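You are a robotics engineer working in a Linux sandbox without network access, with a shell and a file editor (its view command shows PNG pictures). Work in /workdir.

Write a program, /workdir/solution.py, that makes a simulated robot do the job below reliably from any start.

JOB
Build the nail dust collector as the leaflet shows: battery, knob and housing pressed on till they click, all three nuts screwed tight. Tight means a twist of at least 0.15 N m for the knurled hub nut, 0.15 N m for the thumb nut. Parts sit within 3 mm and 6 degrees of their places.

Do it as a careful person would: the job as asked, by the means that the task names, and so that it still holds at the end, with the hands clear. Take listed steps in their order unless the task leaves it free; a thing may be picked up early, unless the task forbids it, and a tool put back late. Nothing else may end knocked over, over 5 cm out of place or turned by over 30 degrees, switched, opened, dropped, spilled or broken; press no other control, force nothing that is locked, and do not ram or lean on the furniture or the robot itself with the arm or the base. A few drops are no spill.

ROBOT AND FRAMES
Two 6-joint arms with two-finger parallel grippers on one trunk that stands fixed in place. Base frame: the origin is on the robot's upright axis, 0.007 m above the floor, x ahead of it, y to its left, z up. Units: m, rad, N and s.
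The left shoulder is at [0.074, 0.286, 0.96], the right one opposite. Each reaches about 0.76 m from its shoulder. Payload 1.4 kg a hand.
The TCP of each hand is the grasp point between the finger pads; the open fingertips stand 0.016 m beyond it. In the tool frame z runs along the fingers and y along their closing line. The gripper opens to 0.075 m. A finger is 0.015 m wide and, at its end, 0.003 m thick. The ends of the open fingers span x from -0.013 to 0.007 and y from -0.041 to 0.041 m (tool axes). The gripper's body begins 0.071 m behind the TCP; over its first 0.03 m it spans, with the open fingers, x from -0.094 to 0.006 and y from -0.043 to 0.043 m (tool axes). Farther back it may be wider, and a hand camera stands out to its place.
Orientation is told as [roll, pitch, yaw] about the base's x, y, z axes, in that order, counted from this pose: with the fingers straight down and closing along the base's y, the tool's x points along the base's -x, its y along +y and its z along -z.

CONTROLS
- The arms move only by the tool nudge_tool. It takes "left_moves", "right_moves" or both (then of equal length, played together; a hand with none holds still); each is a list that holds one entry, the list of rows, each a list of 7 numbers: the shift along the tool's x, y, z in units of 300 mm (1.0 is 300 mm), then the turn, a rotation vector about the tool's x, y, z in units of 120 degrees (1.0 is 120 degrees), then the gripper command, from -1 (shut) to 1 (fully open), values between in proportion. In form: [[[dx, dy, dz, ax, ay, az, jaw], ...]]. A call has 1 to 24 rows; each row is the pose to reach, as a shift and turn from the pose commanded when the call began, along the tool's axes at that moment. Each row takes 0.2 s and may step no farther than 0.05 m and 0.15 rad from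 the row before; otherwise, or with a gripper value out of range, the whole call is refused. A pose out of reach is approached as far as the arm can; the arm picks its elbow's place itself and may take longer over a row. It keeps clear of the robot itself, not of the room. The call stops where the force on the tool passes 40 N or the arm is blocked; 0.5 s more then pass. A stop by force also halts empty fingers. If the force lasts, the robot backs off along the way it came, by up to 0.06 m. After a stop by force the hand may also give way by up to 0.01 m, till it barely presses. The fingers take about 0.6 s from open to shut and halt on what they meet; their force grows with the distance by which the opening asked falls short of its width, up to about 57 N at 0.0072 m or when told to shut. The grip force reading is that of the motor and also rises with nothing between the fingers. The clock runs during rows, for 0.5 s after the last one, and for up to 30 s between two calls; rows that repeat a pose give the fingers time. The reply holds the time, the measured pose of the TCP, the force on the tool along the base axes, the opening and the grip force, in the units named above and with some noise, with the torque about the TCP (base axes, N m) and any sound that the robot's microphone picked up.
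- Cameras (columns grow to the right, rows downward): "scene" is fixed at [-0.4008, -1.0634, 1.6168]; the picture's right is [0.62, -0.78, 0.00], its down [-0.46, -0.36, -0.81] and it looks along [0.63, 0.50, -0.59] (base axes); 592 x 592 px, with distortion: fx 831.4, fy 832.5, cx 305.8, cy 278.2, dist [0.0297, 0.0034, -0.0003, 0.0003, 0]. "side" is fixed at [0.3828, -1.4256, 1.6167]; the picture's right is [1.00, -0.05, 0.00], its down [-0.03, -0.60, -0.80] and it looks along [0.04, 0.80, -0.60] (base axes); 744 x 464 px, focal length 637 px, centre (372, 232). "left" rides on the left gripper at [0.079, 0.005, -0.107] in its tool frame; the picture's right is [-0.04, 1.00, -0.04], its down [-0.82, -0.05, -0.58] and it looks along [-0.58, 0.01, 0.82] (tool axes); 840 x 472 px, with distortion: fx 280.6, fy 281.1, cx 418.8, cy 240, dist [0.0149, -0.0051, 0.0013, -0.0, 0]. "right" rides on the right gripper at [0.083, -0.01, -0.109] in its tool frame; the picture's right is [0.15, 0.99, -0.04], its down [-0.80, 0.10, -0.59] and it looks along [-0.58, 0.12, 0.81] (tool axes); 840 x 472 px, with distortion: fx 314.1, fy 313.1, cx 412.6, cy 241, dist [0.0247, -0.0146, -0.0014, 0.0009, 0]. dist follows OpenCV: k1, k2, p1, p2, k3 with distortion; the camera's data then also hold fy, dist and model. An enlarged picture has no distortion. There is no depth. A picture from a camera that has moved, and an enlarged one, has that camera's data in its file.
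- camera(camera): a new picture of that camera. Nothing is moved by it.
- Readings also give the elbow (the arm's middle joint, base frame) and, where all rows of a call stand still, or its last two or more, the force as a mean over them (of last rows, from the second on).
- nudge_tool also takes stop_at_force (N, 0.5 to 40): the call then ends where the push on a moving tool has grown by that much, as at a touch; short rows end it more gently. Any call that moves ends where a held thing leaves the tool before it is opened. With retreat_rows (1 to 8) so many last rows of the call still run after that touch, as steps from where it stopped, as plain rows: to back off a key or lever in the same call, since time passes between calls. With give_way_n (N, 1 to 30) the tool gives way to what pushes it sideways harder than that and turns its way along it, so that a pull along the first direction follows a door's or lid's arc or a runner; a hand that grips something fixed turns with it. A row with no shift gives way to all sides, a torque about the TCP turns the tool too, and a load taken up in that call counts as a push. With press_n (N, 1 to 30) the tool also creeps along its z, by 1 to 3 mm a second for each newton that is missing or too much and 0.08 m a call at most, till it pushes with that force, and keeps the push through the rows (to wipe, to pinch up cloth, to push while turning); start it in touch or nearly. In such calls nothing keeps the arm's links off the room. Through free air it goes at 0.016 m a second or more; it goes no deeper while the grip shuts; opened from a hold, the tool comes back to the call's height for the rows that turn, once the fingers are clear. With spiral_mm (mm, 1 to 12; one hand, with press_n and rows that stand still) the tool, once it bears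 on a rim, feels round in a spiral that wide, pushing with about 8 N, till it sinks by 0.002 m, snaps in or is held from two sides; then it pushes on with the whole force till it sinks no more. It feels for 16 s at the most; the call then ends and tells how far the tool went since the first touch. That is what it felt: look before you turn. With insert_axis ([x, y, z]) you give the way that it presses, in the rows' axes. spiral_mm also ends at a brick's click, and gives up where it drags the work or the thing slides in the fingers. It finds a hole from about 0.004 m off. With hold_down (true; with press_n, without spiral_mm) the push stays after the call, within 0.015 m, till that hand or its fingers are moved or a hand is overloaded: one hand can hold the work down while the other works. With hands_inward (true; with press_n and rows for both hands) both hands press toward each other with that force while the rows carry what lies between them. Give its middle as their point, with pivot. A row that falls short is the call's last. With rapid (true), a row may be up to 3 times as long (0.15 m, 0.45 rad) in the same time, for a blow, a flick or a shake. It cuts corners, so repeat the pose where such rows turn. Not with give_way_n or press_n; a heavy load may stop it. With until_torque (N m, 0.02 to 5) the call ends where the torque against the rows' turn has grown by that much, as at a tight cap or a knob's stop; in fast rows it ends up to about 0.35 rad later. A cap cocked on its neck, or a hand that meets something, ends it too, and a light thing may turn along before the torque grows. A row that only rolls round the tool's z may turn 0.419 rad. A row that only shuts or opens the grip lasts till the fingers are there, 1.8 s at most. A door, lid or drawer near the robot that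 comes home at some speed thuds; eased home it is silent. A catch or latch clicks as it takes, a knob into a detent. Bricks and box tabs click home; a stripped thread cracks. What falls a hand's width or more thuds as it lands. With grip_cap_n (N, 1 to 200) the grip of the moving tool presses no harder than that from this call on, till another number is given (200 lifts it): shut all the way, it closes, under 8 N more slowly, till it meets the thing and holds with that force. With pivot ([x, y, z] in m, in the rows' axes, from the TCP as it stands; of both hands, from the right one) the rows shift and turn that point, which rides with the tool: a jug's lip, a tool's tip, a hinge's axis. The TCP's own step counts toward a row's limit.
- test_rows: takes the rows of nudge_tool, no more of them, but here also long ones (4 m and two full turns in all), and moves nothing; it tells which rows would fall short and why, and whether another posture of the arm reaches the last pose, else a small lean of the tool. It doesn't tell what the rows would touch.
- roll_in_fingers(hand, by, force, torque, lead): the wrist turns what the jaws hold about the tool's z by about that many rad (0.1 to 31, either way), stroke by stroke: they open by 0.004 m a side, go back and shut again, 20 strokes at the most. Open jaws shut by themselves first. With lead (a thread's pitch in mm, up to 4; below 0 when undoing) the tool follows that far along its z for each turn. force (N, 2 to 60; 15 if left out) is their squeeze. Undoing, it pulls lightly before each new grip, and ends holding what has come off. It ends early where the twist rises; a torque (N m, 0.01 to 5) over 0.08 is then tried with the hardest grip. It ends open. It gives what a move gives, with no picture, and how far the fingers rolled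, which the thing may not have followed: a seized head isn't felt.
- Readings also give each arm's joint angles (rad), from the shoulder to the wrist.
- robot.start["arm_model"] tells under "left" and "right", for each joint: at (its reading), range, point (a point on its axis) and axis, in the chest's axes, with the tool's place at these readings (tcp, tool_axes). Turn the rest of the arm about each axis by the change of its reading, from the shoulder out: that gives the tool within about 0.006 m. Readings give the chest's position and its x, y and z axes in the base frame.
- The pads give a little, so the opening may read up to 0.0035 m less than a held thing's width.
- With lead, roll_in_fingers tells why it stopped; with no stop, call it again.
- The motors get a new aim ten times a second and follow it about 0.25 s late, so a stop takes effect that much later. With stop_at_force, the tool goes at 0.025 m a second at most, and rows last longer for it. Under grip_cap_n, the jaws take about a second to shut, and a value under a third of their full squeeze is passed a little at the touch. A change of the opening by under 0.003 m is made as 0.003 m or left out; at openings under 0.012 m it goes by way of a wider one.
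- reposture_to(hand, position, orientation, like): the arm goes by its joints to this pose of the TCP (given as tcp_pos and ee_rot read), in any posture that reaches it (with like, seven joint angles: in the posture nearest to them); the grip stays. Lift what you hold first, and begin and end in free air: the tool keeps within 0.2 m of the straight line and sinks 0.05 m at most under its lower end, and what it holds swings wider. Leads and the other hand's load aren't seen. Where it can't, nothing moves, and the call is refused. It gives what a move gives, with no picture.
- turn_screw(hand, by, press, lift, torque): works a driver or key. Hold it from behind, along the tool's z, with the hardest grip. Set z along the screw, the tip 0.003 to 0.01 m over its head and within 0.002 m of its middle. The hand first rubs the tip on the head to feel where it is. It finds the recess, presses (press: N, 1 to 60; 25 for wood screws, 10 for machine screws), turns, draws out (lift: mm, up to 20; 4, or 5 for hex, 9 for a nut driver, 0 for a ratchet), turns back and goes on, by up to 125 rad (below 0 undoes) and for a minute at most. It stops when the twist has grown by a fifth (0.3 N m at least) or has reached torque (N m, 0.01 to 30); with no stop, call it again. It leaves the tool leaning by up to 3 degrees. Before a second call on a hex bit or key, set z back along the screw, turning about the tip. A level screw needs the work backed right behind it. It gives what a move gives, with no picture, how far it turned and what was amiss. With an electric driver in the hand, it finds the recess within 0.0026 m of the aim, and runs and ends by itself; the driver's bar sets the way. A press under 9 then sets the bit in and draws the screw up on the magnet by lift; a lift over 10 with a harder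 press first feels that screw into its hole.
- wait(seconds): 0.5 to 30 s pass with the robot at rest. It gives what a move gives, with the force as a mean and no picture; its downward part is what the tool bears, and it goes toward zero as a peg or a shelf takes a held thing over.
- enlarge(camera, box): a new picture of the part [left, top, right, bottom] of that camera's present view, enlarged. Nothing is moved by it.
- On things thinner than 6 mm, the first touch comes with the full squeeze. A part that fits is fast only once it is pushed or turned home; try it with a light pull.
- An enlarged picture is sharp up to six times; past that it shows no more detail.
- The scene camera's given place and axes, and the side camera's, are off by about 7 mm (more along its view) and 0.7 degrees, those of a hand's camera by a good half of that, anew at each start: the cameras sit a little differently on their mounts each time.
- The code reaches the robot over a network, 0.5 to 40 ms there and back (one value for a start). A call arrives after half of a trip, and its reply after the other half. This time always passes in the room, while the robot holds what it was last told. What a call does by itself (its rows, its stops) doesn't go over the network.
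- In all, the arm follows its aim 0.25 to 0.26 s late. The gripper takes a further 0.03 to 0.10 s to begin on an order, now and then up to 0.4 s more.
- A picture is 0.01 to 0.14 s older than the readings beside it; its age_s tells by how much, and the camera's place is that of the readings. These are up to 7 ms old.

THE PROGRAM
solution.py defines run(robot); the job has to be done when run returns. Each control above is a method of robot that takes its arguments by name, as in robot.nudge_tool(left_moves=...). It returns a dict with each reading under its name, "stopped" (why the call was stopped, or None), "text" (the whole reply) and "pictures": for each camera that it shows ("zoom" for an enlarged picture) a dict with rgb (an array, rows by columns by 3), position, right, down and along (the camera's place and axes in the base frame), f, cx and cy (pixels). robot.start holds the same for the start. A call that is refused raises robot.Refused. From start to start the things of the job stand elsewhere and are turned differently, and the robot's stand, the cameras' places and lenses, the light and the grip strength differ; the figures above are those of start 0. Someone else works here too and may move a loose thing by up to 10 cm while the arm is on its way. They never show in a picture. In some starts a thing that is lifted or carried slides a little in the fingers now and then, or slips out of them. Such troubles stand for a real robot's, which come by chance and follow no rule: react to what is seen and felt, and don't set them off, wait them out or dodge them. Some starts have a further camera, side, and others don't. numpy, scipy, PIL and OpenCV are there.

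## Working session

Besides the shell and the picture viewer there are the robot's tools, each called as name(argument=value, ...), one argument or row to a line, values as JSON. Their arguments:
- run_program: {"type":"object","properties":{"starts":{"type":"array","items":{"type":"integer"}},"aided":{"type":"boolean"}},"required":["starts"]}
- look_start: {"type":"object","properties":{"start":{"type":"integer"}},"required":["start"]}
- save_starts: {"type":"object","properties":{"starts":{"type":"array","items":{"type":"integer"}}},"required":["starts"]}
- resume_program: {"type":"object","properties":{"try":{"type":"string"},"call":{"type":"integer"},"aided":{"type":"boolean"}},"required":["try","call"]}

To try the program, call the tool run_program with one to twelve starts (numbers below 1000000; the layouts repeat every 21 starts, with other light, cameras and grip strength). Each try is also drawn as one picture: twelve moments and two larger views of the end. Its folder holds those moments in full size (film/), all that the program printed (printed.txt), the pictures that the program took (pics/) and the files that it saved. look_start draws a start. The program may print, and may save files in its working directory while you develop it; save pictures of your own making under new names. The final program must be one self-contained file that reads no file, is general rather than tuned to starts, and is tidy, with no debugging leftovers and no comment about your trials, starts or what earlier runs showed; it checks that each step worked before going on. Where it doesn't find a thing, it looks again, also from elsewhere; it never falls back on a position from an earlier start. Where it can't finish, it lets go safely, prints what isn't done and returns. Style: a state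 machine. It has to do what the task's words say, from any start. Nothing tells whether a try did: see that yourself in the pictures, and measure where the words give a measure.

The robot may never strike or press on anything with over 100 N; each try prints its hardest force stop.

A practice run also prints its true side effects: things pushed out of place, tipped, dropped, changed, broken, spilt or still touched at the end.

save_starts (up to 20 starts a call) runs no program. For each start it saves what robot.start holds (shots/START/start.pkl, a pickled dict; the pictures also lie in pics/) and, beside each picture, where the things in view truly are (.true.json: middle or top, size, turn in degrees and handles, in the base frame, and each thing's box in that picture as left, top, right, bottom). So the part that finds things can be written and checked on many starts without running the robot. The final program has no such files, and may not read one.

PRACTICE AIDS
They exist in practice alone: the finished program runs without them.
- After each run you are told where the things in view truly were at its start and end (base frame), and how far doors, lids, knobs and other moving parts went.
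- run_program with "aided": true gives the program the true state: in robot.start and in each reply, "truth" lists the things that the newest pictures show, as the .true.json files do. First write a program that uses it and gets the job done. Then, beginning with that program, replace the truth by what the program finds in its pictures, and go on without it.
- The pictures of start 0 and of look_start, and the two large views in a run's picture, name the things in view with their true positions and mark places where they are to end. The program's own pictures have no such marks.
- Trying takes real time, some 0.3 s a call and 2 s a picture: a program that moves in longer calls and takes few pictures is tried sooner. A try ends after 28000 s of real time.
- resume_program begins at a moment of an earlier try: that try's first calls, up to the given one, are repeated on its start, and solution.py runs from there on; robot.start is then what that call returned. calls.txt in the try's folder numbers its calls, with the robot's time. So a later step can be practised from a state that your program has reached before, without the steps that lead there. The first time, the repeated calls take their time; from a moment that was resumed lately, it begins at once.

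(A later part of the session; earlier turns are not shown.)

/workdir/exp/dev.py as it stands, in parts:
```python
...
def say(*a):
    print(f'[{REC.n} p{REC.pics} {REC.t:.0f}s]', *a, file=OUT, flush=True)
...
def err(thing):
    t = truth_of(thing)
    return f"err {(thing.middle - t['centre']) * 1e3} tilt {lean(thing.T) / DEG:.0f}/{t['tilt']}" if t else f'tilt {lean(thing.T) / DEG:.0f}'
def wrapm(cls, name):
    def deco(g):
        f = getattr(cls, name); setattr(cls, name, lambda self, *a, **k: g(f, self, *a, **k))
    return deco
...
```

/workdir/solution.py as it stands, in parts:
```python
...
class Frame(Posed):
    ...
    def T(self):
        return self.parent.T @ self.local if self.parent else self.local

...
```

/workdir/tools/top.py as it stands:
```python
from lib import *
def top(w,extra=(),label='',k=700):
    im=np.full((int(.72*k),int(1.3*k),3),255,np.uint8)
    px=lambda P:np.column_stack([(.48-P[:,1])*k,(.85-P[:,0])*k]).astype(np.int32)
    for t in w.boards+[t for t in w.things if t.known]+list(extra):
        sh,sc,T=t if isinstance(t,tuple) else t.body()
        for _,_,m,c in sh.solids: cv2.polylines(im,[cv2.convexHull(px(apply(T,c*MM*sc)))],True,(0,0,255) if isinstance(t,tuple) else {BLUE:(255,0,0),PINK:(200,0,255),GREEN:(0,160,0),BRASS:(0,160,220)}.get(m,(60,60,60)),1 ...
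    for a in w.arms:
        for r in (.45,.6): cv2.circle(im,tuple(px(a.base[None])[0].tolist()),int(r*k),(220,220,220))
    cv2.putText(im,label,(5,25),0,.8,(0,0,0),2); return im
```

View /workdir/runs/036_start315/film.png

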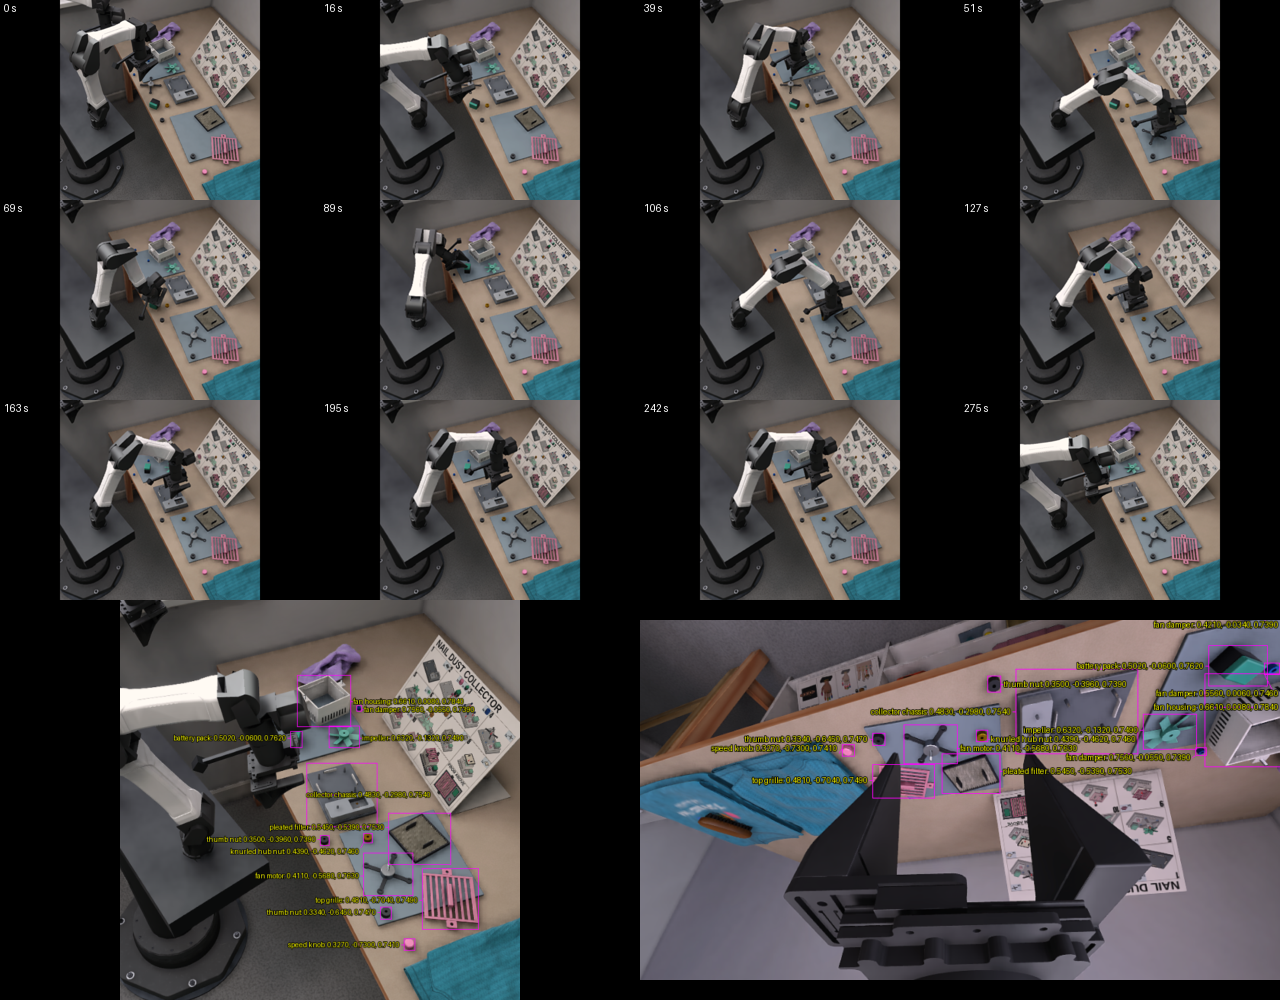

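```bash
cd /workdir && cat src/60_plan.py
```

```text
# ---------------------------------------------------------------- choosing grips, places and paths

PICK_GAPS, RELEASE_GAP = (16 * MM, 9 * MM), 9 * MM
TILTS = np.array([0, 7, -7, 14, -14, 21, -21, 28, -28, 35, -35, 41, -41, 44, 46, -46, 48, 50, -50]) * DEG
TIPS = np.array([(x, 0, z) for z, *ends, _, _ in FINGER[:2] for x in ends]) * MM - PINCH
RELAY_COST = 3.0
CARE = 5.0  # An awkward hand counts more at a seat: it sees the seat badly, and a push bends its wrist.
TRUNK_FRONT = 0.161
FAIR_REACH, UTMOST_REACH = 0.665, 0.69
RAKE_GRIPS = [((0, -73, 68), 24, 90), ((-30, -60, 68), 4, 0), ((-30, 60, 68), 4, 0)]


class Move(collections.namedtuple("Move", "cost arm thing hand width source goal seat catch", defaults=[None] * 8)):
    """The hand takes a thing that has the source pose and brings it to the goal, which lies in the seat if one is named.
    With a catch (another thing and a shift), it serves as a rake from there."""

    def __bool__(self):
        return self.arm is not None


NO_MOVE = Move(math.inf)


def hold(point, yaw, tilt):
    """The hand's pose for a grip. However it is tilted, the fingertips reach equally far down."""
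    R = hand_axes(yaw, tilt)
    return pose(point - UP * (np.min(TIPS @ R[2]) + TIPS[0, 2]) - R @ PINCH, R)


def upright_holds(thing):
    """Poses of the hand in a thing's frame, each with the width between the fingers."""
    return [(hold(point * thing.scale, yaw, tilt), width * thing.scale)
            for point, width, yaw in thing.kind.grips for tilt in TILTS]


def toppled_holds(thing):
    lying = pose(thing.shape.middle * thing.scale, thing.upper_side @ rot_y(math.pi / 2))
    length, width, height = np.ptp(thing.corners(inv(lying)), axis=0)
    return [(lying @ hold(UP * max(0.0, 8 * MM - height / 2), k * math.pi / 2, tilt), length if k % 2 else width)
            for k in range(4) for tilt in TILTS]


def strain(arm, T, rise=0.04, beyond=8 * MM):
    """How awkward tool poses are for an arm; infinite where it cannot reach so far beyond them and rise from there."""
    T = T.copy()
    T[..., :2, 3] += unit(T[..., :2, 3] - arm.base[:2]) * beyond
    low, high = (inverse(arm.base, raised(T, dz)) - arm.faults[:6] for dz in (0.0, rise))
    spare = np.minimum(leeway(low), leeway(high))
    tilt = np.arccos(np.clip(-T[..., 2, :3] @ rot_y(7 * DEG)[:, 2], -1, 1))
    cost = ((tilt / (25 * DEG)) ** 2 + (T[..., 2, 1] / 0.25) ** 2 + 0.15 * low[..., 5] ** 2
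            + ramp(-high[..., 2], -1.0, -0.4) ** 2 + 2 * ramp(-spare, -0.2, 0.0) ** 2)
    return np.where(spare > 0.02, cost, math.inf)


def unlikeness(poses, T, per_metre=1.0):
    return np.linalg.norm((poses - T) * (1, 1, 1, per_metre), axis=(1, 2))


def distance_from(arm, points):
    return np.linalg.norm(points[..., :2] - arm.base[:2], axis=-1)


def joint_line(arm, a, b):
    poses = [forward(arm.base, q)[0] for q in np.linspace(a, b, 7)]
    steps = [gap(A, B) for A, B in zip(poses, poses[1:])]
    count = int(6 * max(max(norm(d[:3]) / 0.042, norm(d[3:]) / 0.135) for d in steps)) + 1
    return list(np.linspace(a, b, count + 1)[1:])


def lifted(arm, q, height):
    """A posture like q with the tool at least so high."""
    T = forward(arm.base, q)[0]
    if height <= T[2, 3]:
        return q
    straight = inverse(arm.base, raised(T, height - T[2, 3]))
    if leeway(straight) > 0.02:
        return straight
    for _ in range(3):
        p = forward(arm.base, q)[0][:3, 3]
        q = q - np.eye(6)[1] * (height - p[2]) / distance_from(arm, p)
    return q


class Planner:
    CELL, ORIGIN, CELLS = 5 * MM, np.array([0.1, -0.9]), (300, 160)

    def __init__(self, world):
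        self.world = world
        self.reserved, self.ignored, self.failed_grips, self.pick_gap = [], [], [], PICK_GAPS[0]

    def without(self, things, plan):
        """What a plan would give if these things were not there."""
        self.ignored = things
        try:
            return plan()
        finally:
            self.ignored = []

    def clearance(self, body, bodies, limit):
        """How far a body is from the table, the robot's trunk and the other bodies, up to the limit."""
        shape, scale, T = body
        x, _, z = apply(T, shape.corners * scale).T
        trunk = np.maximum(x - TRUNK_FRONT, z - self.world.right.base[2]).min()
        limit = min(limit, z.min() - self.world.table.T[2, 3], trunk)
        for other in bodies:
            limit = separation(body, other, limit)
        return limit

    def crowding(self, T, opening, held, bodies):
        """How tight it is for a hand at T that opens so wide round the held body. The fingertips may brush a board."""
        opening, boards = round(min(opening, FULL_OPENING) / MM), [board.shape for board in self.world.boards]
        high, low = ((hand_shape(opening), 1.0, raised(T, dz * MM)) for dz in (5, 2.5))
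        tips = self.clearance(high, [body for body in bodies + [held] if body[0] not in boards], 4 * MM) / MM
        if tips < 2:
            return math.inf
        tips = self.clearance(low, [body for body in bodies if body[0] in boards], tips * MM) / MM
        rest = self.clearance((hand_shape(opening, tips=False), 1.0, T), bodies, 14 * MM) / MM
        return math.inf if rest < 3 else ((4 - tips) / 1.5) ** 2 + ((14 - rest) / 6) ** 2

    def cheapest(self, arm, thing, goals, onward, best, seat=None, ghosts=(), holds=None):
        """The best move of a thing to one of the goals, which have these onward costs, if it beats the best so far."""
        swivels = np.array([0, -15, 15, -30, 30] if thing.toppled and not arm.load else [0]) * DEG
        if arm.load:
            holds, sources = [(inv(thing.local), arm.width)], thing.T[None]
        elif thing.toppled:
            holds = toppled_holds(thing)
            sources = np.array([pose(thing.middle, rot_z(a)) @ shifted(thing.T, -thing.middle) for a in swivels])
        else:
            holds, sources = holds or upright_holds(thing), turned(thing.T, thing.kind.turns)
        weight, rise = (CARE, seat.mouth + 0.02) if seat else (0.5, 0.04)
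        foot, bodies = thing.corners(goals[0])[:, 2].min(), self.world.bodies([thing, *self.ignored]) + list(ghosts)
        take, put = np.zeros((len(holds), len(sources))), np.full((len(holds), len(goals)), math.inf)
        for h, (G, width) in enumerate(holds):
            if not arm.load:
                take[h] = strain(arm, sources @ G, beyond=MM) + 0.1 * unlikeness(sources @ G, arm.T) + 25 * swivels ** 2
                take[h] += sum(3 * (unlikeness(sources @ G, failed, 10) < 0.4) for failed in self.failed_grips)
            lowest = apply(goals[0] @ G, hand_shape(round(width / MM)).corners)[:, 2].min()
            if take[h].min() + np.min(onward) < best.cost and lowest > foot - 3 * MM:
                put[h] = weight * strain(arm, goals @ G, rise) + onward
        taken, placed = {(0, 0)} if arm.load else set(), set()
        for gain in np.linspace(0, 1.5, 500):
            h = np.argmin(take.min(1) + put.min(1))
            (G, width), s, g = holds[h], take[h].argmin(), put[h].argmin()
            if take[h, s] + put[h, g] + gain >= best.cost:
                break
            if (h, s) not in taken:
                taken.add((h, s))
                take[h, s] += self.crowding(sources[s] @ G, width + self.pick_gap, thing.body(sources[s]), bodies)
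                if take[h, s] < math.inf and self.world.hides(thing, (sources[s] @ G @ arm.camera.local)[:3, 3]):
                    take[h, s] += 4
            if (h, g) not in placed and take[h, s] < math.inf:
                placed.add((h, g))
                put[h, g] += self.crowding(goals[g] @ G, width + RELEASE_GAP, thing.body(goals[g]), bodies)
            if take[h, s] + put[h, g] < best.cost:
                best = Move(take[h, s] + put[h, g], arm, thing, sources[s] @ G, width, sources[s], goals[g], seat)
        return best

    def spots(self, thing, attitudes, obstacles):
        """Poses on a grid over the table, for each attitude, and a cost for the lack of flat room round each."""
        world, roomy, flat = self.world, np.zeros(self.CELLS, np.uint8), np.ones(self.CELLS, np.uint8)

        def hull(points, origin=self.ORIGIN):
            return cv2.convexHull(np.rint((points[:, :2] - origin) / self.CELL).astype(np.int32))

        boards = [apply(board.T, board.shape.corners) for board in world.boards]
        cv2.fillConvexPoly(roomy, hull(np.vstack(boards)), 1)
        delicate = thing.kind.small or thing.kind is CHASSIS
        free = cv2.dilate(roomy, np.ones((3, 3)), iterations=0 if delicate else 6)
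        cv2.polylines(flat, [hull(board) for board in boards], True, 0)
        for shape, scale, T in obstacles:
            corners = apply(T, shape.corners * scale)
            taller = corners[:, 2] - world.table.T[2, 3] - thing.shape.high[2]
            outline = hull(corners[taller <= max(0.025, taller.min() + MM)])
            for mask, margin in ((free, 0.02), (roomy, 0.02 + np.clip(taller.max(), 0, 0.09))):
                cv2.fillConvexPoly(mask, outline, 0)
                cv2.polylines(mask, [outline], True, 0, round(margin / self.CELL))
        room = np.dstack([cv2.distanceTransform(mask, cv2.DIST_L2, 3) for mask in (free, roomy, flat)]) * self.CELL
        cells = 3 * np.argwhere(free[::3, ::3])[:, ::-1]
        places = np.column_stack([self.ORIGIN + cells * self.CELL, np.zeros(len(cells))])
        places[:, 2] = world.ground(places, world.things)
        half = int(thing.shape.extent / self.CELL) + 1
        poses, rooms = [], []
        for R in attitudes:
            T = pose(-R @ thing.shape.middle * thing.scale, R)
            corners, footprint = thing.corners(T), np.zeros((2 * half + 1,) * 2, np.uint8)
            cv2.fillConvexPoly(footprint, hull(corners, -half * self.CELL), 1)
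            rooms.append(cv2.erode(room, footprint)[cells[:, 1], cells[:, 0]])
            poses.append(np.tile(raised(T, 3 * MM - corners[:, 2].min()), (len(cells), 1, 1)))
            poses[-1][:, :3, 3] += places
        poses, rooms = np.array(poses), np.minimum(rooms, 1.0) / MM
        worst = math.inf, 5.0, math.inf if delicate else 4.0
        lack = np.where(rooms > 6, (np.maximum(0, 25 - rooms) / (14, 14, 12)) ** 2, worst)
        return poses, lack.sum(-1) + 2 * np.linalg.norm(places - thing.middle, axis=-1)

    def finishing_holds(self, thing, seat):
        """The best few ways to hold a thing in its seat: cost, arm and hold."""
        goals, bodies, found = turned(seat.pose(), seat.turns), self.world.bodies([thing, *self.ignored]), {}
        holds = upright_holds(thing)
        costs = np.array([[strain(arm, goals @ G, seat.mouth + 0.02) for G, _ in holds] for arm in self.world.arms])
        for a, h, g in np.argwhere(np.isfinite(costs))[np.argsort(costs[np.isfinite(costs)])][:200]:
            if (a, h) not in found and len(found) < 8:
                G, width = holds[h]
                tight = self.crowding(goals[g] @ G, width + RELEASE_GAP, thing.body(goals[g]), bodies)
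                if tight < math.inf:
                    found[a, h] = (CARE * costs[a, h, g] + tight, self.world.arms[a], G)
        return list(found.values())

    def relay(self, thing, seat, best=NO_MOVE):
        """The best move to a free spot from where the thing gets to its seat well, unless the given one is better."""
        world = self.world
        finishes = self.finishing_holds(thing, seat) if seat else []
        finishes = finishes or [(0.0, self.nearest_arm(world.chassis), G) for k in (1, 5, 9)
                                for G, _ in upright_holds(thing)[k::len(TILTS)]]
        least = RELAY_COST + min(cost for cost, _, _ in finishes)
        askew = (25 if thing.kind.turns == ROUND else 10) * DEG
        for tilt, extra in [(0.0, 0.0), (askew, 1.0), (math.pi / 2, 4 * RELAY_COST)][:3 if thing.toppled else 1]:
            if least + extra >= best.cost:
                break
            side = thing.upper_side.T if thing.toppled else np.eye(3)
            yaws = [rot_z(2 * math.pi * k / ROUND) for k in range(ROUND)]
            goals, costs = self.spots(thing, [R @ rot_y(-tilt) @ side for R in yaws],
                                      world.bodies([thing, *world.boards, *self.ignored]) + self.reserved)
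            standing = goals @ pose(R=side.T @ rot_y(tilt) @ side)
            onward = np.min([cost + strain(arm, standing @ G) for cost, arm, G in finishes], 0)
            onward = np.tile(onward.reshape(thing.kind.turns, -1, goals.shape[1]).min(0), (thing.kind.turns, 1))
            goals, costs = goals.reshape(-1, 4, 4), (costs + onward + RELAY_COST + extra).ravel()
            for arm in self.free_arms(thing):
                reach = distance_from(arm, goals[:, :3, 3])
                averted = 1 + np.sum(goals[:, :2, 2] * (goals[:, :2, 3] - arm.base[:2]), 1) / reach
                total = costs + (tilt > askew) * (((reach - 0.4) / 0.08) ** 2 + 3 * averted)
                handy = np.argsort(total + (np.maximum(0, reach - 0.45) / 0.1) ** 2)[:3000]
                best = self.cheapest(arm, thing, goals[handy], total[handy], best)
        return best

    def free_arms(self, thing):
        return [arm for arm in self.world.arms if arm.load is thing] or sorted(
            self.world.arms, key=lambda arm: distance_from(arm, thing.middle))

    def nearest_arm(self, thing):
        return min(self.world.arms, key=lambda arm: distance_from(arm, thing.middle))

    def direct(self, thing, goals, seat=None):
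        best = NO_MOVE
        for arm in self.free_arms(thing):
            best = self.cheapest(arm, thing, goals, 0.0, best, seat)
        return best

    def bring(self, thing, seat):
        """The next move of a thing on the way to its seat."""
        direct = NO_MOVE if thing.toppled else self.direct(thing, turned(seat.pose(), seat.turns), seat)
        return self.relay(thing, seat, direct)

    def sweep(self, thing):
        """Poses in which the housing, put over a far thing and dipping its far edge, draws that thing into reach."""
        world, arm, housing = self.world, self.nearest_arm(thing), self.world.housing
        boards = [board.body() for board in world.boards]
        fixed = world.bodies([*world.loose(), *world.boards, *self.ignored])
        floor, turns = world.ground(thing.middle[None], world.things)[0], sorted(range(-70, 71, 2), key=abs)
        for dip, skew, turn in np.array(list(itertools.product((10, 13, 16), (20, 10, 5, 0, -5), turns))) * DEG:
            R, side = rot_z(heading(arm.base - thing.middle) + turn), math.copysign(1, turn)
            shifts = np.arange(0, 0.24, 0.012)[:, None] * R[:, 0]
            near = distance_from(arm, thing.middle + shifts) < FAIR_REACH
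            shifts = shifts[:near.argmax() + 2]
            attitude = R @ rot_x(-side * dip) @ rot_y(-3 * DEG) @ rot_z(side * skew)
            T = pose(thing.middle, attitude) @ pose((0.036, -side * 0.036, 0))
            T = raised(T, floor + 3 * MM - housing.corners(T)[:, 2].min())
            needs = [(thing, raised(thing.T, 5 * MM), boards + fixed, 2 * MM),
                     (housing, T, boards, 0.5 * MM), (housing, T, fixed, 9 * MM)]
            if near.any() and all(separation(mover.body(shifted(start, shift)), body, room) >= room
                                  for mover, start, bodies, room in needs for shift in shifts for body in bodies):
                return [shifted(T, shift) for shift in shifts]
        return []

    def rake(self, thing):
        """A move that takes the housing high up, where the hand can lean far, and puts it over a far thing."""
        housing, poses = self.world.housing, self.sweep(thing)
        if not poses:
            return NO_MOVE
        holds = [(G, width * MM * housing.scale) for point, width, yaw in RAKE_GRIPS for tilt in range(10, 76, 5)
                 for G in turned(np.eye(4), 2) @ hold(np.array(point) * MM * housing.scale, yaw * DEG, tilt * DEG)]
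        move = self.cheapest(self.nearest_arm(thing), housing, turned(poses[0], 4), 0.0, NO_MOVE, holds=holds)
        return move._replace(catch=(thing, (poses[-1] - poses[0])[:3, 3]))

    def berth(self):
        """A better place for the chassis, if there is one. It leaves room to rake a far part in and to lean over to it."""
        world, chassis = self.world, self.world.chassis

        def covers(point, radius):
            local = np.abs(np.einsum("nij,ni->nj", poses[:, :2, :2], point[:2] - poses[:, :2, 3]))
            return np.linalg.norm(np.maximum(0, local - chassis.shape.high[:2] * chassis.scale), axis=1) < radius

        attitudes = [rot_z(heading(chassis.T[:3, 0]) + turn * DEG) for turn in (0, -10, 10)]
        poses, costs = self.spots(chassis, attitudes, [])
        poses = np.vstack([chassis.T[None], *poses])
        reach = distance_from(self.nearest_arm(chassis), poses @ (FAN_X * MM, 0, 0, 1))
        costs = np.append(0, 0.4 * costs + RELAY_COST + [[0], [0.2], [0.2]])
        costs += (np.maximum(0, np.abs(reach - 0.41) - 0.03) / 0.035) ** 2
        costs += 100 * np.maximum(0, np.linalg.norm((poses - chassis.T)[:, :3, 3], axis=1) - 0.16)
        for thing in world.loose():
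            arm, place = self.nearest_arm(thing), thing.middle
            bother = 0.3 if thing.toppled else 0.5 + 35 * thing.shape.extent
            costs[1:] += bother * covers(place, thing.shape.extent + 0.02)[1:]
            too_far = thing.kind.small and distance_from(arm, place) > UTMOST_REACH
            sweep = too_far and self.without([chassis], lambda: self.sweep(thing))
            if sweep:
                place = place + (sweep[-2] - sweep[0])[:3, 3]
                corners = apply(sweep[-1], world.housing.shape.corners[::3])
                costs += 40 * np.any([covers(corner, 0.012) for corner in corners], 0)
            if distance_from(arm, place) > 0.63:
                costs[1:] += 8 * covers(place - 0.135 * unit((place - arm.base) * (1, 1, 0)), 0.05)[1:]
        return poses[costs.argmin()] if costs.argmin() else None

    def in_the_way(self, but):
        """The loose things that lie where room is reserved, or could not be taken once that room is filled."""
        def hemmed_in(thing):
            goals = raised(turned(thing.T, 1 if thing.toppled else thing.kind.turns), 0.01)
            return not any(self.cheapest(arm, thing, goals, 0.0, Move(8.0), None, self.reserved) for arm in self.world.arms)

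        gaps = [(min(separation(thing.body(), ghost, 0.15) for ghost in self.reserved), thing)
                for thing in self.world.loose() if thing.kind is not but]
        return [thing for room, thing in gaps if room < 0.01 or (room < 0.15 and but is HOUSING and hemmed_in(thing))]

    def hindrances(self, thing, errand):
        """Loose things that stand in the way of an errand with this one. As each is named, the errand's room is reserved."""
        reserved = self.reserved
        others = sorted(set(self.world.loose()) - {thing}, key=lambda other: norm(other.middle - thing.middle))
        for group in [[other] for other in others] + [[other for other in others if other.kind.small], others]:
            self.reserved = reserved
            move = self.without(group, errand)
            if move and group:
                room = [(hand_shape(round((move.width + self.pick_gap) / MM)), 1.0, move.hand), thing.body(move.goal)]
                self.reserved = reserved + room
                yield min(group, key=lambda other: min(separation(other.body(), body, 0.3) for body in room))

    def stroke(self, seat):
        """The longest turn that an arm can give a nut in one grip: the arm, and the hand's poses in the nut's frame."""
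        nut, best, turner = seat.thing, [], None
        (point, width, _), bodies = nut.kind.grips[0], self.world.bodies([nut])
        for arm, tilt in itertools.product(self.free_arms(nut), TILTS[TILTS >= 0]):
            run, longest = [], best
            for yaw in heading(seat.pose()[:3, :3].T @ (nut.middle - arm.base)) + np.arange(2.0, -2.0, -0.135):
                G = hold(point * nut.scale, yaw, tilt)
                T = seat.pose() @ G
                fits = strain(arm, T) < math.inf and self.crowding(T, width + 0.012, nut.body(seat.pose()), bodies) < 2
                run = run + [G] if fits else []
                longest = max(longest, run, key=len)
            if len(longest) > 1.1 * len(best):
                best, turner = longest, arm
        if len(best) < 4:
            raise Setback(f"no arm can turn the {nut.name}")
        return turner, np.array(best)

    def path(self, arm, T, opening):
        """Postures that lead to a tool pose over whatever is in the way, no higher than needed."""
        ends, bodies = [arm.true_q, inverse(arm.base, T)], self.world.bodies([arm.load])

        def room(H):
            limit = self.clearance((hand_shape(round(opening / MM)), 1.0, H), bodies, 0.02)
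            return self.clearance(arm.load.body(H @ arm.load.local), bodies, limit) if arm.load else limit

        needed = [min(0.008, room(arm.T) - 4 * MM), 0.016, min(0.008, room(T) - 4 * MM)]
        heights = min(arm.T[2, 3], T[2, 3]) + np.arange(0, 0.32, 0.015)
        for share, height in itertools.product((1.0, 0.3), heights):
            stops = [ends[0], *(lifted(arm, q, height) for q in ends), ends[1]]
            legs = [[] if a is b else joint_line(arm, a, b) for a, b in zip(stops, stops[1:])]
            if all(room(H) >= min(least, least * share) for first, leg, least in zip(stops, legs, needed)
                   for H in dense([forward(arm.base, q)[0] for q in [first] + leg], 0.02)):
                return sum(legs, [])
        raise Setback(f"the {arm.side} arm has no clear path")
```

```bash
cd /workdir && cat exp/dev.py; cat b; cat sm; cat lg; cat dr; cat tools/dry.py; cat tools/freeze.py; cat exp/thaw.py
```

```text
import pickle, sys, traceback, os, time as _time
np.set_printoptions(precision=1, suppress=True, linewidth=220)
START = int(os.getcwd().split('start')[-1].split('_')[0]) if 'start' in os.getcwd() else 0
class Recorder:
    def __init__(s, robot):
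        s._r = robot; s.start = robot.start; s.Refused = robot.Refused; s.truth = robot.start.get('truth')
        s._f = open('log.pkl', 'wb'); s._save('start', {}, robot.start); s.n = 0; s.real = 0; s.pics = 0; s.t = 0; s.last = robot.start
        global REC, OUT, FITS; REC = s; OUT = open('my.txt', 'w'); FITS = open('fits.pkl', 'wb')
    def _save(s, name, kw, r):
        d = dict(r); d['pictures'] = {k: {a: b for a, b in v.items() if a != 'rgb'} for k, v in r['pictures'].items()}
        pickle.dump((name, kw, d), s._f); s._f.flush()
    def __getattr__(s, name):
        def f(**kw):
            if os.path.exists('/workdir/STOP') or _time.time() - T0 > LIMIT: say('TIMEOUT'); raise Quit
            t = _time.time(); s.n += 1
            r = getattr(s._r, name)(**kw); s.real += _time.time() - t; s._save(name, kw, r); s.pics += len(r['pictures'])
            if r.get('truth'): s.truth = r['truth']
            if 'time' in r:
                s.t = r['time']; s.last = r
                extra = {k: v for k, v in r.items() if k not in s.start and k != 'truth' and not any(x in k for x in ('mean force', 'joints allow', 'stops so', 'stopped'))}
                h = 'left' if 'left_moves' in kw else 'right'; rows = kw.get(h + '_moves', [[]])[0]
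                say('     mv', h[0], len(rows), 'F', r[h + '_contact_force'], 'M', r[h + '_ft_torque'], 'w', round(r[h + '_gripper_width'] * 1e3, 1), r[h + '_grip_force'], 'z', r[h + '_tcp_pos'][2])
                if r['stopped'] or extra: say('   CALL', name, '|', r['stopped'], extra)
            return r
        return f
class Quit(BaseException): pass
T0 = _time.time(); LIMIT = 9000
def say(*a):
    print(f'[{REC.n} p{REC.pics} {REC.t:.0f}s]', *a, file=OUT, flush=True)
TRUE = {'collector chassis': CHASSIS, 'fan housing': HOUSING, 'pleated filter': FILTER, 'top grille': GRILLE, 'fan motor': MOTOR, 'impeller': IMPELLER, 'battery pack': BATTERY, 'speed knob': KNOB, 'fan damper': DAMPER, 'knurled hub nut': HUB_NUT, 'thumb nut': THUMB_NUT}
def truth_of(thing):
    c = [t for t in (REC.truth or []) if TRUE.get(t['name']) is thing.kind]
    return min(c, key=lambda t: norm(np.array(t['centre']) - thing.middle)) if c else None
def err(thing):
    t = truth_of(thing)
    return f"err {(thing.middle - t['centre']) * 1e3} tilt {lean(thing.T) / DEG:.0f}/{t['tilt']}" if t else f'tilt {lean(thing.T) / DEG:.0f}'
def wrapm(cls, name):
    def deco(g):
        f = getattr(cls, name); setattr(cls, name, lambda self, *a, **k: g(f, self, *a, **k))
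    return deco
ALL = []
@wrapm(Fit, '__init__')
def _(f, self, *a, **k): f(self, *a, **k); ALL.append(self)
_match = World.match
def _m(*a): World.last = _match(*a); return World.last
World.match = staticmethod(_m)
@wrapm(World, 'accept')
def _(f, self, camera, frame, fit): World.last = fit; f(self, camera, frame, fit)
@wrapm(World, 'sight')
def _(f, self, camera, view, thing, *a):
    World.last = None; ref = camera.parent or camera; before = thing.seen_from(ref); ok = f(self, camera, view, thing, *a); F = World.last
    if F:
        say('    sight', camera.name[0], thing.name, 'ok' if ok else 'NO', '%.2f sh %.2f su %.0f' % (F.score, F.share, F.surprise), gap(thing.seen_from(ref), before) * 1e3, err(thing))
        pickle.dump((REC.pics, thing.name, thing.scale, F.T, F.score, ok), FITS); FITS.flush()
    return ok
@wrapm(World, 'sight_load')
def _(f, self, arm, view, slip):
    ALL.clear(); ok = f(self, arm, view, slip); t = arm.load
    if not ALL: return ok
    t.still = ALL[0]; say('    held', t.name, 'ok' if ok else 'NO', '%.2f/%.2f' % (t.still.score, t.score), err(t))
    pickle.dump((REC.pics, t.name, t.scale, t.seen_from(arm.camera), t.still.score, ok), FITS); return ok
@wrapm(Scout, 'examine')
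def _(f, self, camera, thing, place, *a, **k):
    ALL.clear(); ok = f(self, camera, thing, place, *a, **k); F = World.last if ok else max(ALL, key=lambda x: x.score * min(1, x.share / .7), default=None)
    say('    exam', camera.name, thing.name, 'ok' if ok else 'NO', F and '%.2f sh %.2f' % (F.score, F.share), place * 1e3, err(thing) if ok else '')
    if F: pickle.dump((REC.pics, thing.name, thing.scale, F.T, F.score, ok), FITS); FITS.flush()
    return ok
@wrapm(Hands, 'watch')
def _(f, self, arm, thing, landmarks=(), **k):
    f(self, arm, thing, landmarks, **k)
    if landmarks and JOB.seat:
        d = inv(JOB.seat.nearest(thing.T)) @ thing.T; say('   fit', gap(thing.T, JOB.seat.nearest(thing.T)) * 1e3, 'lag', gap(arm.aim, arm.reading)[:3] * 1e3, 'F', arm.force)
def _state(name):
    @wrapm(Job, name)
    def _(f, self):
        m = self.move; s = self.seat
        say('STATE', name, s and s.kind.name, *([m.thing.name, m.arm.side, 'cost %.1f' % m.cost, 'seat' if m.seat else m.goal[:2, 3] * 1e3, 'r %.2f' % distance_from(m.arm, m.thing.middle), 'tilt %.0f' % (math.acos(-m.hand[2, 2].clip(-1, 1)) / DEG), 'w %.0f' % (m.width * 1e3)] if name in ('approach', 'carry') else []),
            *(['scale %.3f cpu %.0f real %.0f' % (self.world.belief.scale, _time.process_time(), _time.time() - T0)] if name in ('choose', 'finish') else []))
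        try: return f(self)
        except Setback as e: say('SETBACK', name, e); raise
        except Exception: say('SETBACK BUG', traceback.format_exc()); raise
for _s in State:
    if _s.name != 'END': _state(_s.name.lower())
def run(robot):
    global JOB
    JOB = Job(Recorder(robot))
    JOB.MOST_SETBACKS = 5
    try: JOB.run()
    except Quit: print('quit')
    say('END', sum(s.done for s in JOB.seats), len(JOB.seats))
SKIP, UPTO = 0, 15
@wrapm(Job, 'survey')
def _(f, self):
    r = f(self)
    for s in self.seats[:SKIP]: s.done = True
    return r
@wrapm(Job, 'choose')
def _(f, self):
    if UPTO < 15 and all(s.done for s in self.seats[:UPTO]): raise Quit
    return f(self)
#!/bin/bash
cd /workdir; cat src/*.py "$@" > solution.py; python3 -m py_compile solution.py; cat src/*.py > tools/lib.py; date
#!/usr/bin/env python3
"""sm RUN : one line of states per try, and the setbacks"""
import sys,glob,re
for d in sorted(glob.glob(f'/workdir/runs/{sys.argv[1]}*'),key=lambda d:int(re.findall(r'start(\d+)',d)[0])):
    L=open(d+'/my.txt').read().split('\n'); out=[]; S=[]; last=''
    for l in L:
        if 'STATE carry' in l: w=l.split(' cost')[0].split(); out.append(w[-2][:3]+w[-1][0].upper()+('' if ' seat ' in l else '~'))
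        if 'SETBACK' in l: out.append('!'); S.append('   '+l[:150].replace('SETBACK ',''))
        if 'cpu' in l: last=l.split('scale')[1]
    st=int(re.findall(r'start(\d+)',d)[0])
    print(d.split('/')[-1],'L%d'%(st%21),L[-2][:40],last,' '.join(out))
    if S: print('\n'.join(S[:int(sys.argv[2]) if len(sys.argv)>2 else 5]))
#!/usr/bin/env python3
"""lg RUN_START first last [regex]: log lines of these calls"""
import sys,re
r,s=sys.argv[1].split('_'); a,b=int(sys.argv[2]),int(sys.argv[3]); pat=sys.argv[4] if len(sys.argv)>4 else ''
for l in open(f'/workdir/runs/{r}_start{s}/my.txt'):
    m=re.match(r'\[(\d+) (p\d+) \d+s\]',l)
    if m and a<=int(m[1])<=b and re.search(pat,l):
        l=l[m.end():]; l=re.sub(r' M \[.*?\]','',l) if 'M' not in pat else l
        print(m[1],m[2],re.sub(r'\s+',' ',l.replace(',','')).replace('[ ','[').replace(' ]',']')[:150])
cd /workdir; cat src/*.py > tools/lib.py; export OMP_NUM_THREADS=1; a=${1:-0}; b=${2:-20}; (python tools/dry.py $(seq $a 2 $b) > /tmp/a.txt 2>&1 &  python tools/dry.py $(seq $((a+1)) 2 $b) >/tmp/b.txt 2>&1; wait); cat /tmp/a.txt /tmp/b.txt | grep -v "is built" | uniq -c | cut -c6-170
"""dry run of the state machine with a perfect kinematic robot and no vision"""
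import sys,os,time; sys.path.insert(0,'/workdir/tools')
os.makedirs('/tmp/dry',exist_ok=True); os.chdir('/tmp/dry')
import emu,lib; from emu import *
exec(open('/workdir/exp/dev.py').read(),lib.__dict__)
class Fake:
    class Refused(Exception): pass
    def __init__(s,e): s.start=e.start; s.t=0; s.width={'left':.075,'right':.075}; s.hits=[]; s.turn=0
    def reply(s,**k):
        r=dict(s.start); r.update(pictures={},time=s.t,stopped=None,truth=None)
        for h,T in s.T.items():
            R=T[:3,:3]@rot_y(-math.pi); r[h+'_tcp_pos']=T[:3,3].round(5).tolist(); r[h+'_ee_rot']=[math.atan2(R[2,1],R[2,2]),-math.asin(R[2,0]),math.atan2(R[1,0],R[0,0])]
            r[h+'_gripper_width']=s.width[h]; r[h+'_contact_force']=[0,0,0]; r[h+'_grip_force']=5; r[h+'_ft_torque']=[0,0,.28]
        r.update(k); return r
    def wait(s,seconds): return s.reply()
    def nudge_tool(s,**kw):
        h='left' if 'left_moves' in kw else 'right'; rows=kw[h+'_moves'][0]; J=lib.JOB; w=J.world; arm=getattr(w,h); assert len(rows)<=24; prev=np.eye(4); k={}; lim=3 if kw.get('rapid') else 1
        for r in rows:
            S=pose(np.array(r[:3])*.3,rot_exp(np.array(r[3:6])*120*DEG)); d=gap(S,prev); prev=S; assert norm(d[:3])<.05*lim and norm(d[3:])<.15*lim
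            c=J.planner.clearance((hand_shape(round(max(s.width[h],(r[6]+1)/2*.075)/MM)),1.,s.cmd[h]@S),w.bodies([arm.load,J.move.thing]),.01)
            if c<0 and not (arm.load and arm.force[2]>1): s.hits.append((lib.REC.n,round(float(c)*1e3,1)))
        s.t+=.2*len(rows)+.5; s.T[h]=s.cmd[h]=s.cmd[h]@S; o=(r[6]+1)/2*.075
        if not arm.load or o>s.width[h]: s.width[h]=o or (.022 if J.seat.thing else J.move.width)
        if arm.load:
            X=s.T[h]@arm.load.local; seat=J.move.seat
            if seat: pen=seat.pose(.006*(seat.fixing==THREAD))[2,3]-X[2,3] if norm((seat.pose()-X)[:2,3])<.01 else 0
            else: pen=w.ground(X[None,:3,3],w.things)[0]-arm.load.corners(X)[:,2].min()
            if pen>0: s.T[h]=raised(s.T[h],pen); k[h+'_contact_force']=[0,0,round(pen*1700,1)]
            if pen>.008: k['heard']='snap'
        if 'until_torque' in kw:
            n=J.seat.thing; n.local[2,3]-=min(.004,J.seat.misfit(n)[1])
            if J.seat.misfit(n)[1]<.001: s.T[h]=s.cmd[h]=s.cmd[h]@inv(S); k['stopped']='torque'
        return s.reply(**k)
World.look=lambda s,c,thing:True
Hands.watch=lambda s,a,t,l=():None
World.find_fingers=lambda s,a:True
World.rest=lambda s,t:None
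Frame.pin=lambda s,l,sg:None
def inspect(s,arm,t,afresh):
    w=s.world
    if lean(t.T)<30*DEG and t.parent is w.table and getattr(t,'moved',0):
        T=t.T; t.local=inv(w.table.T)@pose([*T[:2,3],w.ground(T[None,:3,3],w.things)[0]],rot_exp(unit(np.cross(T[:3,2],UP))*lean(T))@T[:3,:3])
Hands.inspect=inspect
_lg=Hands.let_go
def lg(s,arm,b): arm.load.moved=1; _lg(s,arm,b)
Hands.let_go=lg
def scan(s,cams):
    w=s.world
    if w.chassis.known: return
    ch=[t for t in e.truth if 'chassis' in t['name']][0]; w.table.local[2,3]=ch['foot_top_z'][0]; w.belief.scale=ch['size'][0]/.2
    if st>20:
        w.belief.scale=rng.uniform(.92,1.03); off=rng.normal(0,.005,3); w.table.local[2,3]+=off[2]
        for t in e.truth: t['centre']=t['centre']+off
    for t in e.truth:
        k=TRUE.get(t['name'])
        if 'board' in t['name']:
            B=Board(w.belief,t['size'][0]); B.put(w.table,pose([*t['centre'][:2],w.table.T[2,3]],rot_z(t['yaw']*DEG)),spread(1,1)); w.boards.append(B)
        free=[x for x in w.all(k) if not x.known]
        if not free: continue
        R=rot_z(t['yaw']*DEG)
        if t['tilt']>20: R=rot_z(rng.uniform(0,7))@rot_y(t['tilt']*DEG)@rot_z(rng.integers(4)*math.pi/2)
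        free[0].put(w.table,pose(np.array(t['centre'])-R@k.shape.middle*w.belief.scale,R),spread(1,1)); free[0].known=True
    L=w.all(LEAFLET)[0]
    if not L.known:
        import pickle; W=pickle.load(open(f'/tmp/world{105+st%21}.pkl','rb'))[0]; X=[t for t in W.things if t.name=='leaflet'][0]
        if X.known and st%21 not in (6,12): L.put(w.table,shifted(X.T,w.chassis.middle-W.all(W.things[4].kind)[0].middle),spread(1,1)); L.known=True
    if len(w.boards)<2:
        import pickle; W=pickle.load(open(f'/tmp/world{105+st%21}.pkl','rb'))[0]; d=w.chassis.middle-W.all(W.things[4].kind)[0].middle
        for b in W.boards:
            if all(norm((b.T-x.T)[:2,3])>.1 for x in w.boards):
                B=Board(w.belief,2*b.half); B.put(w.table,pose([*(b.T[:3,3]+d)[:2],w.table.T[2,3]],rot_z(heading(b.T[:3,0]))),spread(1,1)); w.boards.append(B)
def scan2(s,cams):
    w=s.world; new=not w.chassis.known; scan(s,cams)
    if new and st>20:
        t=[w.chassis,*w.loose()][rng.integers(15)]; H=cv2.convexHull(np.vstack([apply(b.T,b.shape.corners) for b in w.boards])[:,:2].astype(np.float32))
        for _ in range(50):
            T=shifted(t.T,rot_z(rng.uniform(0,7))[:,0]*rng.uniform(.03,.1)); m=apply(T,t.shape.middle); g=w.ground(t.corners(T),w.things); T=raised(T,g.max()-t.corners(T)[:,2].min())
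            if np.ptp(g)<.002 and cv2.pointPolygonTest(H,m[:2].tolist(),True)>0 and min(distance_from(a,m) for a in w.arms)<.62 and all(separation(t.body(T),b,.02)>.015 for b in w.bodies([t,*w.boards])): t.local=inv(w.table.T)@T; break
Scout.scan=scan2; Scout.map_table=lambda s,v:None
from top import top
_rec=Job.recover
def rec(s):
    if sum(s.setbacks.values())==1: cv2.imwrite(f'/tmp/dry/fail{st}.png',top(s.world,[(hand_shape(30),1,s.move.hand)] if s.move.arm else [],str(st)))
    return _rec(s)
Job.recover=rec
_sv=Job.survey
def sv(s):
    r=_sv(s); b=s.planner.berth(); cv2.imwrite(f'/tmp/dry/start{st}.png',top(s.world,[] if b is None else [s.world.chassis.body(b)],str(st))); return r
Job.survey=sv
Job.MOST_SETBACKS=2
for st in map(int,sys.argv[1:]):
    os.makedirs(f'/tmp/dry/{st}',exist_ok=True); os.chdir(f'/tmp/dry/{st}'); rng=np.random.default_rng(st); t0=time.time()
    e=Emu(105+st%21); F=Fake(e); lib.JOB=J=Job(lib.Recorder(F)); F.T={a.side:a.reading for a in J.world.arms}; F.cmd=dict(F.T); J.run()
    L=[l.split('carry')[1].strip() for l in open('my.txt') if 'STATE carry' in l]; ch=[t for t in e.truth if 'chassis' in t['name']][0]
    print(st,'moves',len(L),'sim %.0f cpu %.0f'%(F.t,time.time()-t0),'r %.3f->%.3f'%(distance_from(J.world.right,np.array(ch['centre'])),distance_from(J.world.right,J.world.chassis.middle)),'hits',len(F.hits),min(F.hits,key=lambda h:h[1],default=''),
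          ' '.join(l.split(' cost')[0].split()[-2][:4]+l.split(' cost')[0].split()[-1][0].upper() for l in L if 'seat' not in l),flush=True)
"""freeze.py RUN_START call: the program's state after that call, for exp/thaw.py"""
import sys,pickle; sys.path.insert(0,'/workdir/tools')
import rp
S=rp.go(sys.argv[1],int(sys.argv[2])); J=S.JOB; J.errand=None; J.troubled=None
names={id(v):k for k,v in S.__dict__.items() if isinstance(v,(S.Kind,)) or isinstance(v,type) and v.__module__=='sol'}
names.update({id(v.shape):k+'.shape' for k,v in S.__dict__.items() if isinstance(v,S.Kind)}); names[id(S.REC)]='REC'
class P(pickle.Pickler):
    def persistent_id(s,o): return names.get(id(o))
sys.setrecursionlimit(10000)
P(open(f'/workdir/exp/frozen{sys.argv[1].split("_")[1]}.pkl','wb')).dump(J)

def run(robot):
    global JOB
    Recorder(robot)
    class U(pickle.Unpickler):
        def persistent_load(s, k): return eval(k, globals())
    JOB = U(open(f'/workdir/exp/frozen{START}.pkl', 'rb')).load()
    JOB.__dict__.setdefault('to_put_aside', []); JOB.setbacks.clear()
    JOB.survey = lambda: State.RECOVER
    try: JOB.run()
    except Quit: print('quit')
    say('END', sum(s.done for s in JOB.seats), len(JOB.seats))
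UPTO = 9
```

```bash
cd /workdir && cp solution.py solution_v5_plain.py && cp -r src src_v5 && cat > exp/upto1.py <<'EOF'
UPTO = 1
@wrapm(Job, 'uncover')
def _(f, self):
    for t in self.world.things:
        say('   THING', t.name, t.known, t.middle * 1e3, 'toppled' if t.toppled else '', err(t))
    say('   table', self.world.table.T[2, 3], [b.T[:3, 3] * 1e3 for b in self.world.boards])
    raise Quit
EOF
./b exp/dev.py exp/upto1.py
```

```text
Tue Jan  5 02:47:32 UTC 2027
```

run_program(
  starts=[315],
  aided=true,
)

```text
start 315: the program ran to its end; ended at 130 s after 131 calls; force stops 0; side effects: none; picture: runs/037_start315/film.png
truly, at the start (base frame, m): collector chassis middle [0.565, -0.288, 0.754], turned -107.0 degrees; fan damper middle [0.756, -0.055, 0.739], turned -82.0 degrees; fan damper middle [0.556, 0.006, 0.746], turned -6.0 degrees; fan damper middle [0.554, 0.148, 0.739], turned -147.0 degrees; fan damper middle [0.421, -0.034, 0.739], turned -46.0 degrees; fan motor middle [0.448, -0.166, 0.76], turned 7.0 degrees; impeller middle [0.632, -0.132, 0.749], turned 14.0 degrees; pleated filter middle [0.545, -0.539, 0.753], turned 84.0 degrees; top grille middle [0.481, -0.704, 0.749], turned 137.0 degrees; battery pack middle [0.378, -0.294, 0.75], turned 25.0 degrees; speed knob middle [0.327, -0.73, 0.741], turned 180.0 degrees; knurled hub nut middle [0.431, -0.337, 0.739], turned -26.0 degrees; fan housing middle [0.661, 0.008, 0.784], turned 86.0 degrees; thumb nut middle [0.334, -0.645, 0.747], turned -168.0 degrees; thumb nut middle [0.35, -0.396, 0.739], turned 42.0 degrees; fan board middle [0.592, -0.03, 0.737], turned -106.0 degrees
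truly, at the end (base frame, m): collector chassis middle [0.484, -0.297, 0.754], turned -107.0 degrees; fan damper middle [0.756, -0.055, 0.739], turned -82.0 degrees; fan damper middle [0.556, 0.006, 0.746], turned -6.0 degrees; fan damper middle [0.554, 0.148, 0.739], turned -147.0 degrees; fan damper middle [0.421, -0.034, 0.739], turned -46.0 degrees; fan motor middle [0.397, -0.581, 0.763], turned -30.0 degrees; impeller middle [0.632, -0.132, 0.749], turned 14.0 degrees; pleated filter middle [0.545, -0.539, 0.753], turned 84.0 degrees; top grille middle [0.481, -0.703, 0.749], turned 137.0 degrees; battery pack middle [0.501, -0.043, 0.762], turned 136.0 degrees; speed knob middle [0.327, -0.73, 0.741], turned 180.0 degrees; knurled hub nut middle [0.425, -0.461, 0.746], turned -26.0 degrees; fan housing middle [0.661, 0.008, 0.784], turned 86.0 degrees; thumb nut middle [0.334, -0.645, 0.747], turned -168.0 degrees; thumb nut middle [0.35, -0.396, 0.739], turned 42.0 degrees; filter board middle [0.474, -0.575, 0.737], turned -110.0 degrees
quit
```

```bash
cd /workdir && grep -E "THING|table|knob|STATE" runs/037_start315/my.txt | cut -c1-200; cat tools/rp.py
```

```text
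[0 p0 0s] STATE survey knob
[19 p17 4s]     exam side knob ok 0.86 sh 0.97 [ 371.  -742.9  810.5] err [7.8 0.2 2.3] tilt 1/0
[40 p34 32s] STATE choose knob scale 0.969 cpu 19 real 62
[40 p34 32s] STATE approach knob motor right cost 7.5 [ 415. -585.] r 0.43 tilt 10 w 33
[44 p36 40s] STATE grasp knob
[50 p38 46s] STATE carry knob motor right cost 7.3 [ 415. -585.] r 0.43 tilt 10 w 33
[51 p38 50s] STATE set_down knob
[62 p40 59s] STATE choose knob scale 0.969 cpu 21 real 97
[62 p40 59s] STATE approach knob battery right cost 10.8 [517.4 -57.4] r 0.34 tilt 35 w 44
[66 p42 65s] STATE grasp knob
[72 p44 71s] STATE carry knob battery right cost 9.5 [517.4 -42.4] r 0.33 tilt 35 w 44
[74 p44 77s] STATE set_down knob
[85 p46 86s] STATE choose knob scale 0.969 cpu 24 real 135
[85 p46 86s] STATE approach knob hub nut right cost 3.6 [ 445. -465.] r 0.39 tilt 7 w 21
[90 p48 94s] STATE grasp knob
[96 p50 99s] STATE carry knob hub nut right cost 4.1 [ 445. -465.] r 0.39 tilt 6 w 20
[97 p50 101s] STATE set_down knob
[108 p52 109s] STATE choose knob scale 0.969 cpu 26 real 164
[108 p52 109s] STATE approach knob chassis right cost 0.0 [ 505. -300.] r 0.53 tilt 7 w 52
[112 p54 113s] STATE grasp knob
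[118 p56 119s] STATE carry knob chassis right cost 0.0 [ 505. -300.] r 0.52 tilt 6 w 52
[119 p56 120s] STATE set_down knob
[131 p58 130s] STATE choose knob scale 0.969 cpu 27 real 195
[131 p58 130s]    THING impeller True [ 652.  -134.   745.6]  err [20.  -2.  -3.4] tilt 1/0
[131 p58 130s]    THING grille True [ 501.3 -708.6  747.9]  err [20.3 -5.6 -1.1] tilt 1/0
[131 p58 130s]    THING filter True [ 565.9 -544.3  750.3]  err [20.9 -5.3 -2.7] tilt 0/0
[131 p58 130s]    THING motor True [ 415.8 -587.7  760.3]  err [18.8 -6.7 -2.7] tilt 0/0
[131 p58 130s]    THING chassis True [ 504.2 -300.8  751.2]  err [20.2 -3.8 -2.8] tilt 0/0
[131 p58 130s]    THING leaflet True [ 302.9 -867.6  864. ]  tilt 5
[131 p58 130s]    THING housing True [680.9   6.5 781.1]  err [19.9 -1.5 -2.9] tilt 1/0
[131 p58 130s]    THING battery True [520.1 -45.2 761. ]  err [19.1 -2.2 -1. ] tilt 0/0
[131 p58 130s]    THING knob True [ 401.9 -761.5  851.5]  err [ 74.9 -31.5 110.5] tilt 1/0
[131 p58 130s]    THING hub nut True [ 445.9 -466.8  743.3]  err [20.9 -5.8 -2.7] tilt 0/0
[131 p58 130s]    THING damper True [571.  147.6 734.9]  err [17.  -0.4 -4.1] tilt 0/0
[131 p58 130s]    THING damper True [573.6   5.3 742.7]  err [17.6 -0.7 -3.3] tilt 0/0
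[131 p58 130s]    THING damper True [777.1 -58.  735. ]  err [21.1 -3.  -4. ] tilt 0/0
[131 p58 130s]    THING damper True [438.5 -35.8 734.9]  err [17.5 -1.8 -4.1] tilt 0/0
[131 p58 130s]    THING thumb nut True [ 354.7 -651.   743.7]  err [20.7 -6.  -3.3] tilt 1/0
[131 p58 130s]    THING thumb nut True [ 368.6 -400.8  736.8]  err [18.6 -4.8 -2.2] tilt 0/0
[131 p58 130s]    table 0.7296618798192179 [array([611. , -31.8, 729.7]), array([ 492.9, -578.9,  729.7])]
"""rp.py RUN_START last_call [solution]: replays and draws the believed world to /tmp/m.png; importable"""
import sys,os; sys.path.insert(0,'/workdir/tools')
import replay,cv2,top,numpy as np
def go(name,last,sol=None):
    r,s=name.split('_'); d=f'{r}_start{s}'
    return replay.run(os.path.abspath(sol or f'/workdir/runs/{d}/solution.py'),d,last)
if __name__=='__main__':
    S=go(sys.argv[1],int(sys.argv[2]),*sys.argv[3:]); J=S.JOB; w=J.world
    cv2.imwrite('/tmp/m.png',top.top(w,[J.move.thing.body(J.move.goal)] if J.move.arm else []))
    for b in w.boards: print(b.T[:3,3]*1e3,b.half*2,S.heading(b.T[:3,0])/S.DEG)
    print([(t['centre'],t['size'],t['yaw']) for t in S.REC.start.get('truth') or [] if 'board' in t['name']])
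def upgrade(m):
    """puts the present src's functions and methods into a replayed module"""
    import ast,glob
    src=''.join(open(f).read() for f in sorted(glob.glob('/workdir/src/*.py')))
    for n in ast.parse(src).body:
        if isinstance(n,ast.FunctionDef) and n.name not in('run','hand_shape'): exec(compile(ast.Module([n],[]),'new','exec'),m.__dict__)
        if isinstance(n,ast.ClassDef) and hasattr(m,n.name):
            for f in n.body:
                if isinstance(f,ast.FunctionDef) and 'super()' not in ast.unparse(f):
                    d={}; exec(compile(ast.Module([f],[]),'new','exec'),m.__dict__,d); setattr(getattr(m,n.name),f.name,d[f.name])
def view(m,name,call):
    import rlog
    r,s=name.split('_'); p=rlog.load(f'{r}_start{s}')[call][2]['pictures']['zoom']; return m.View(dict(p,rgb=cv2.imread(p['file'])[...,::-1]))
```

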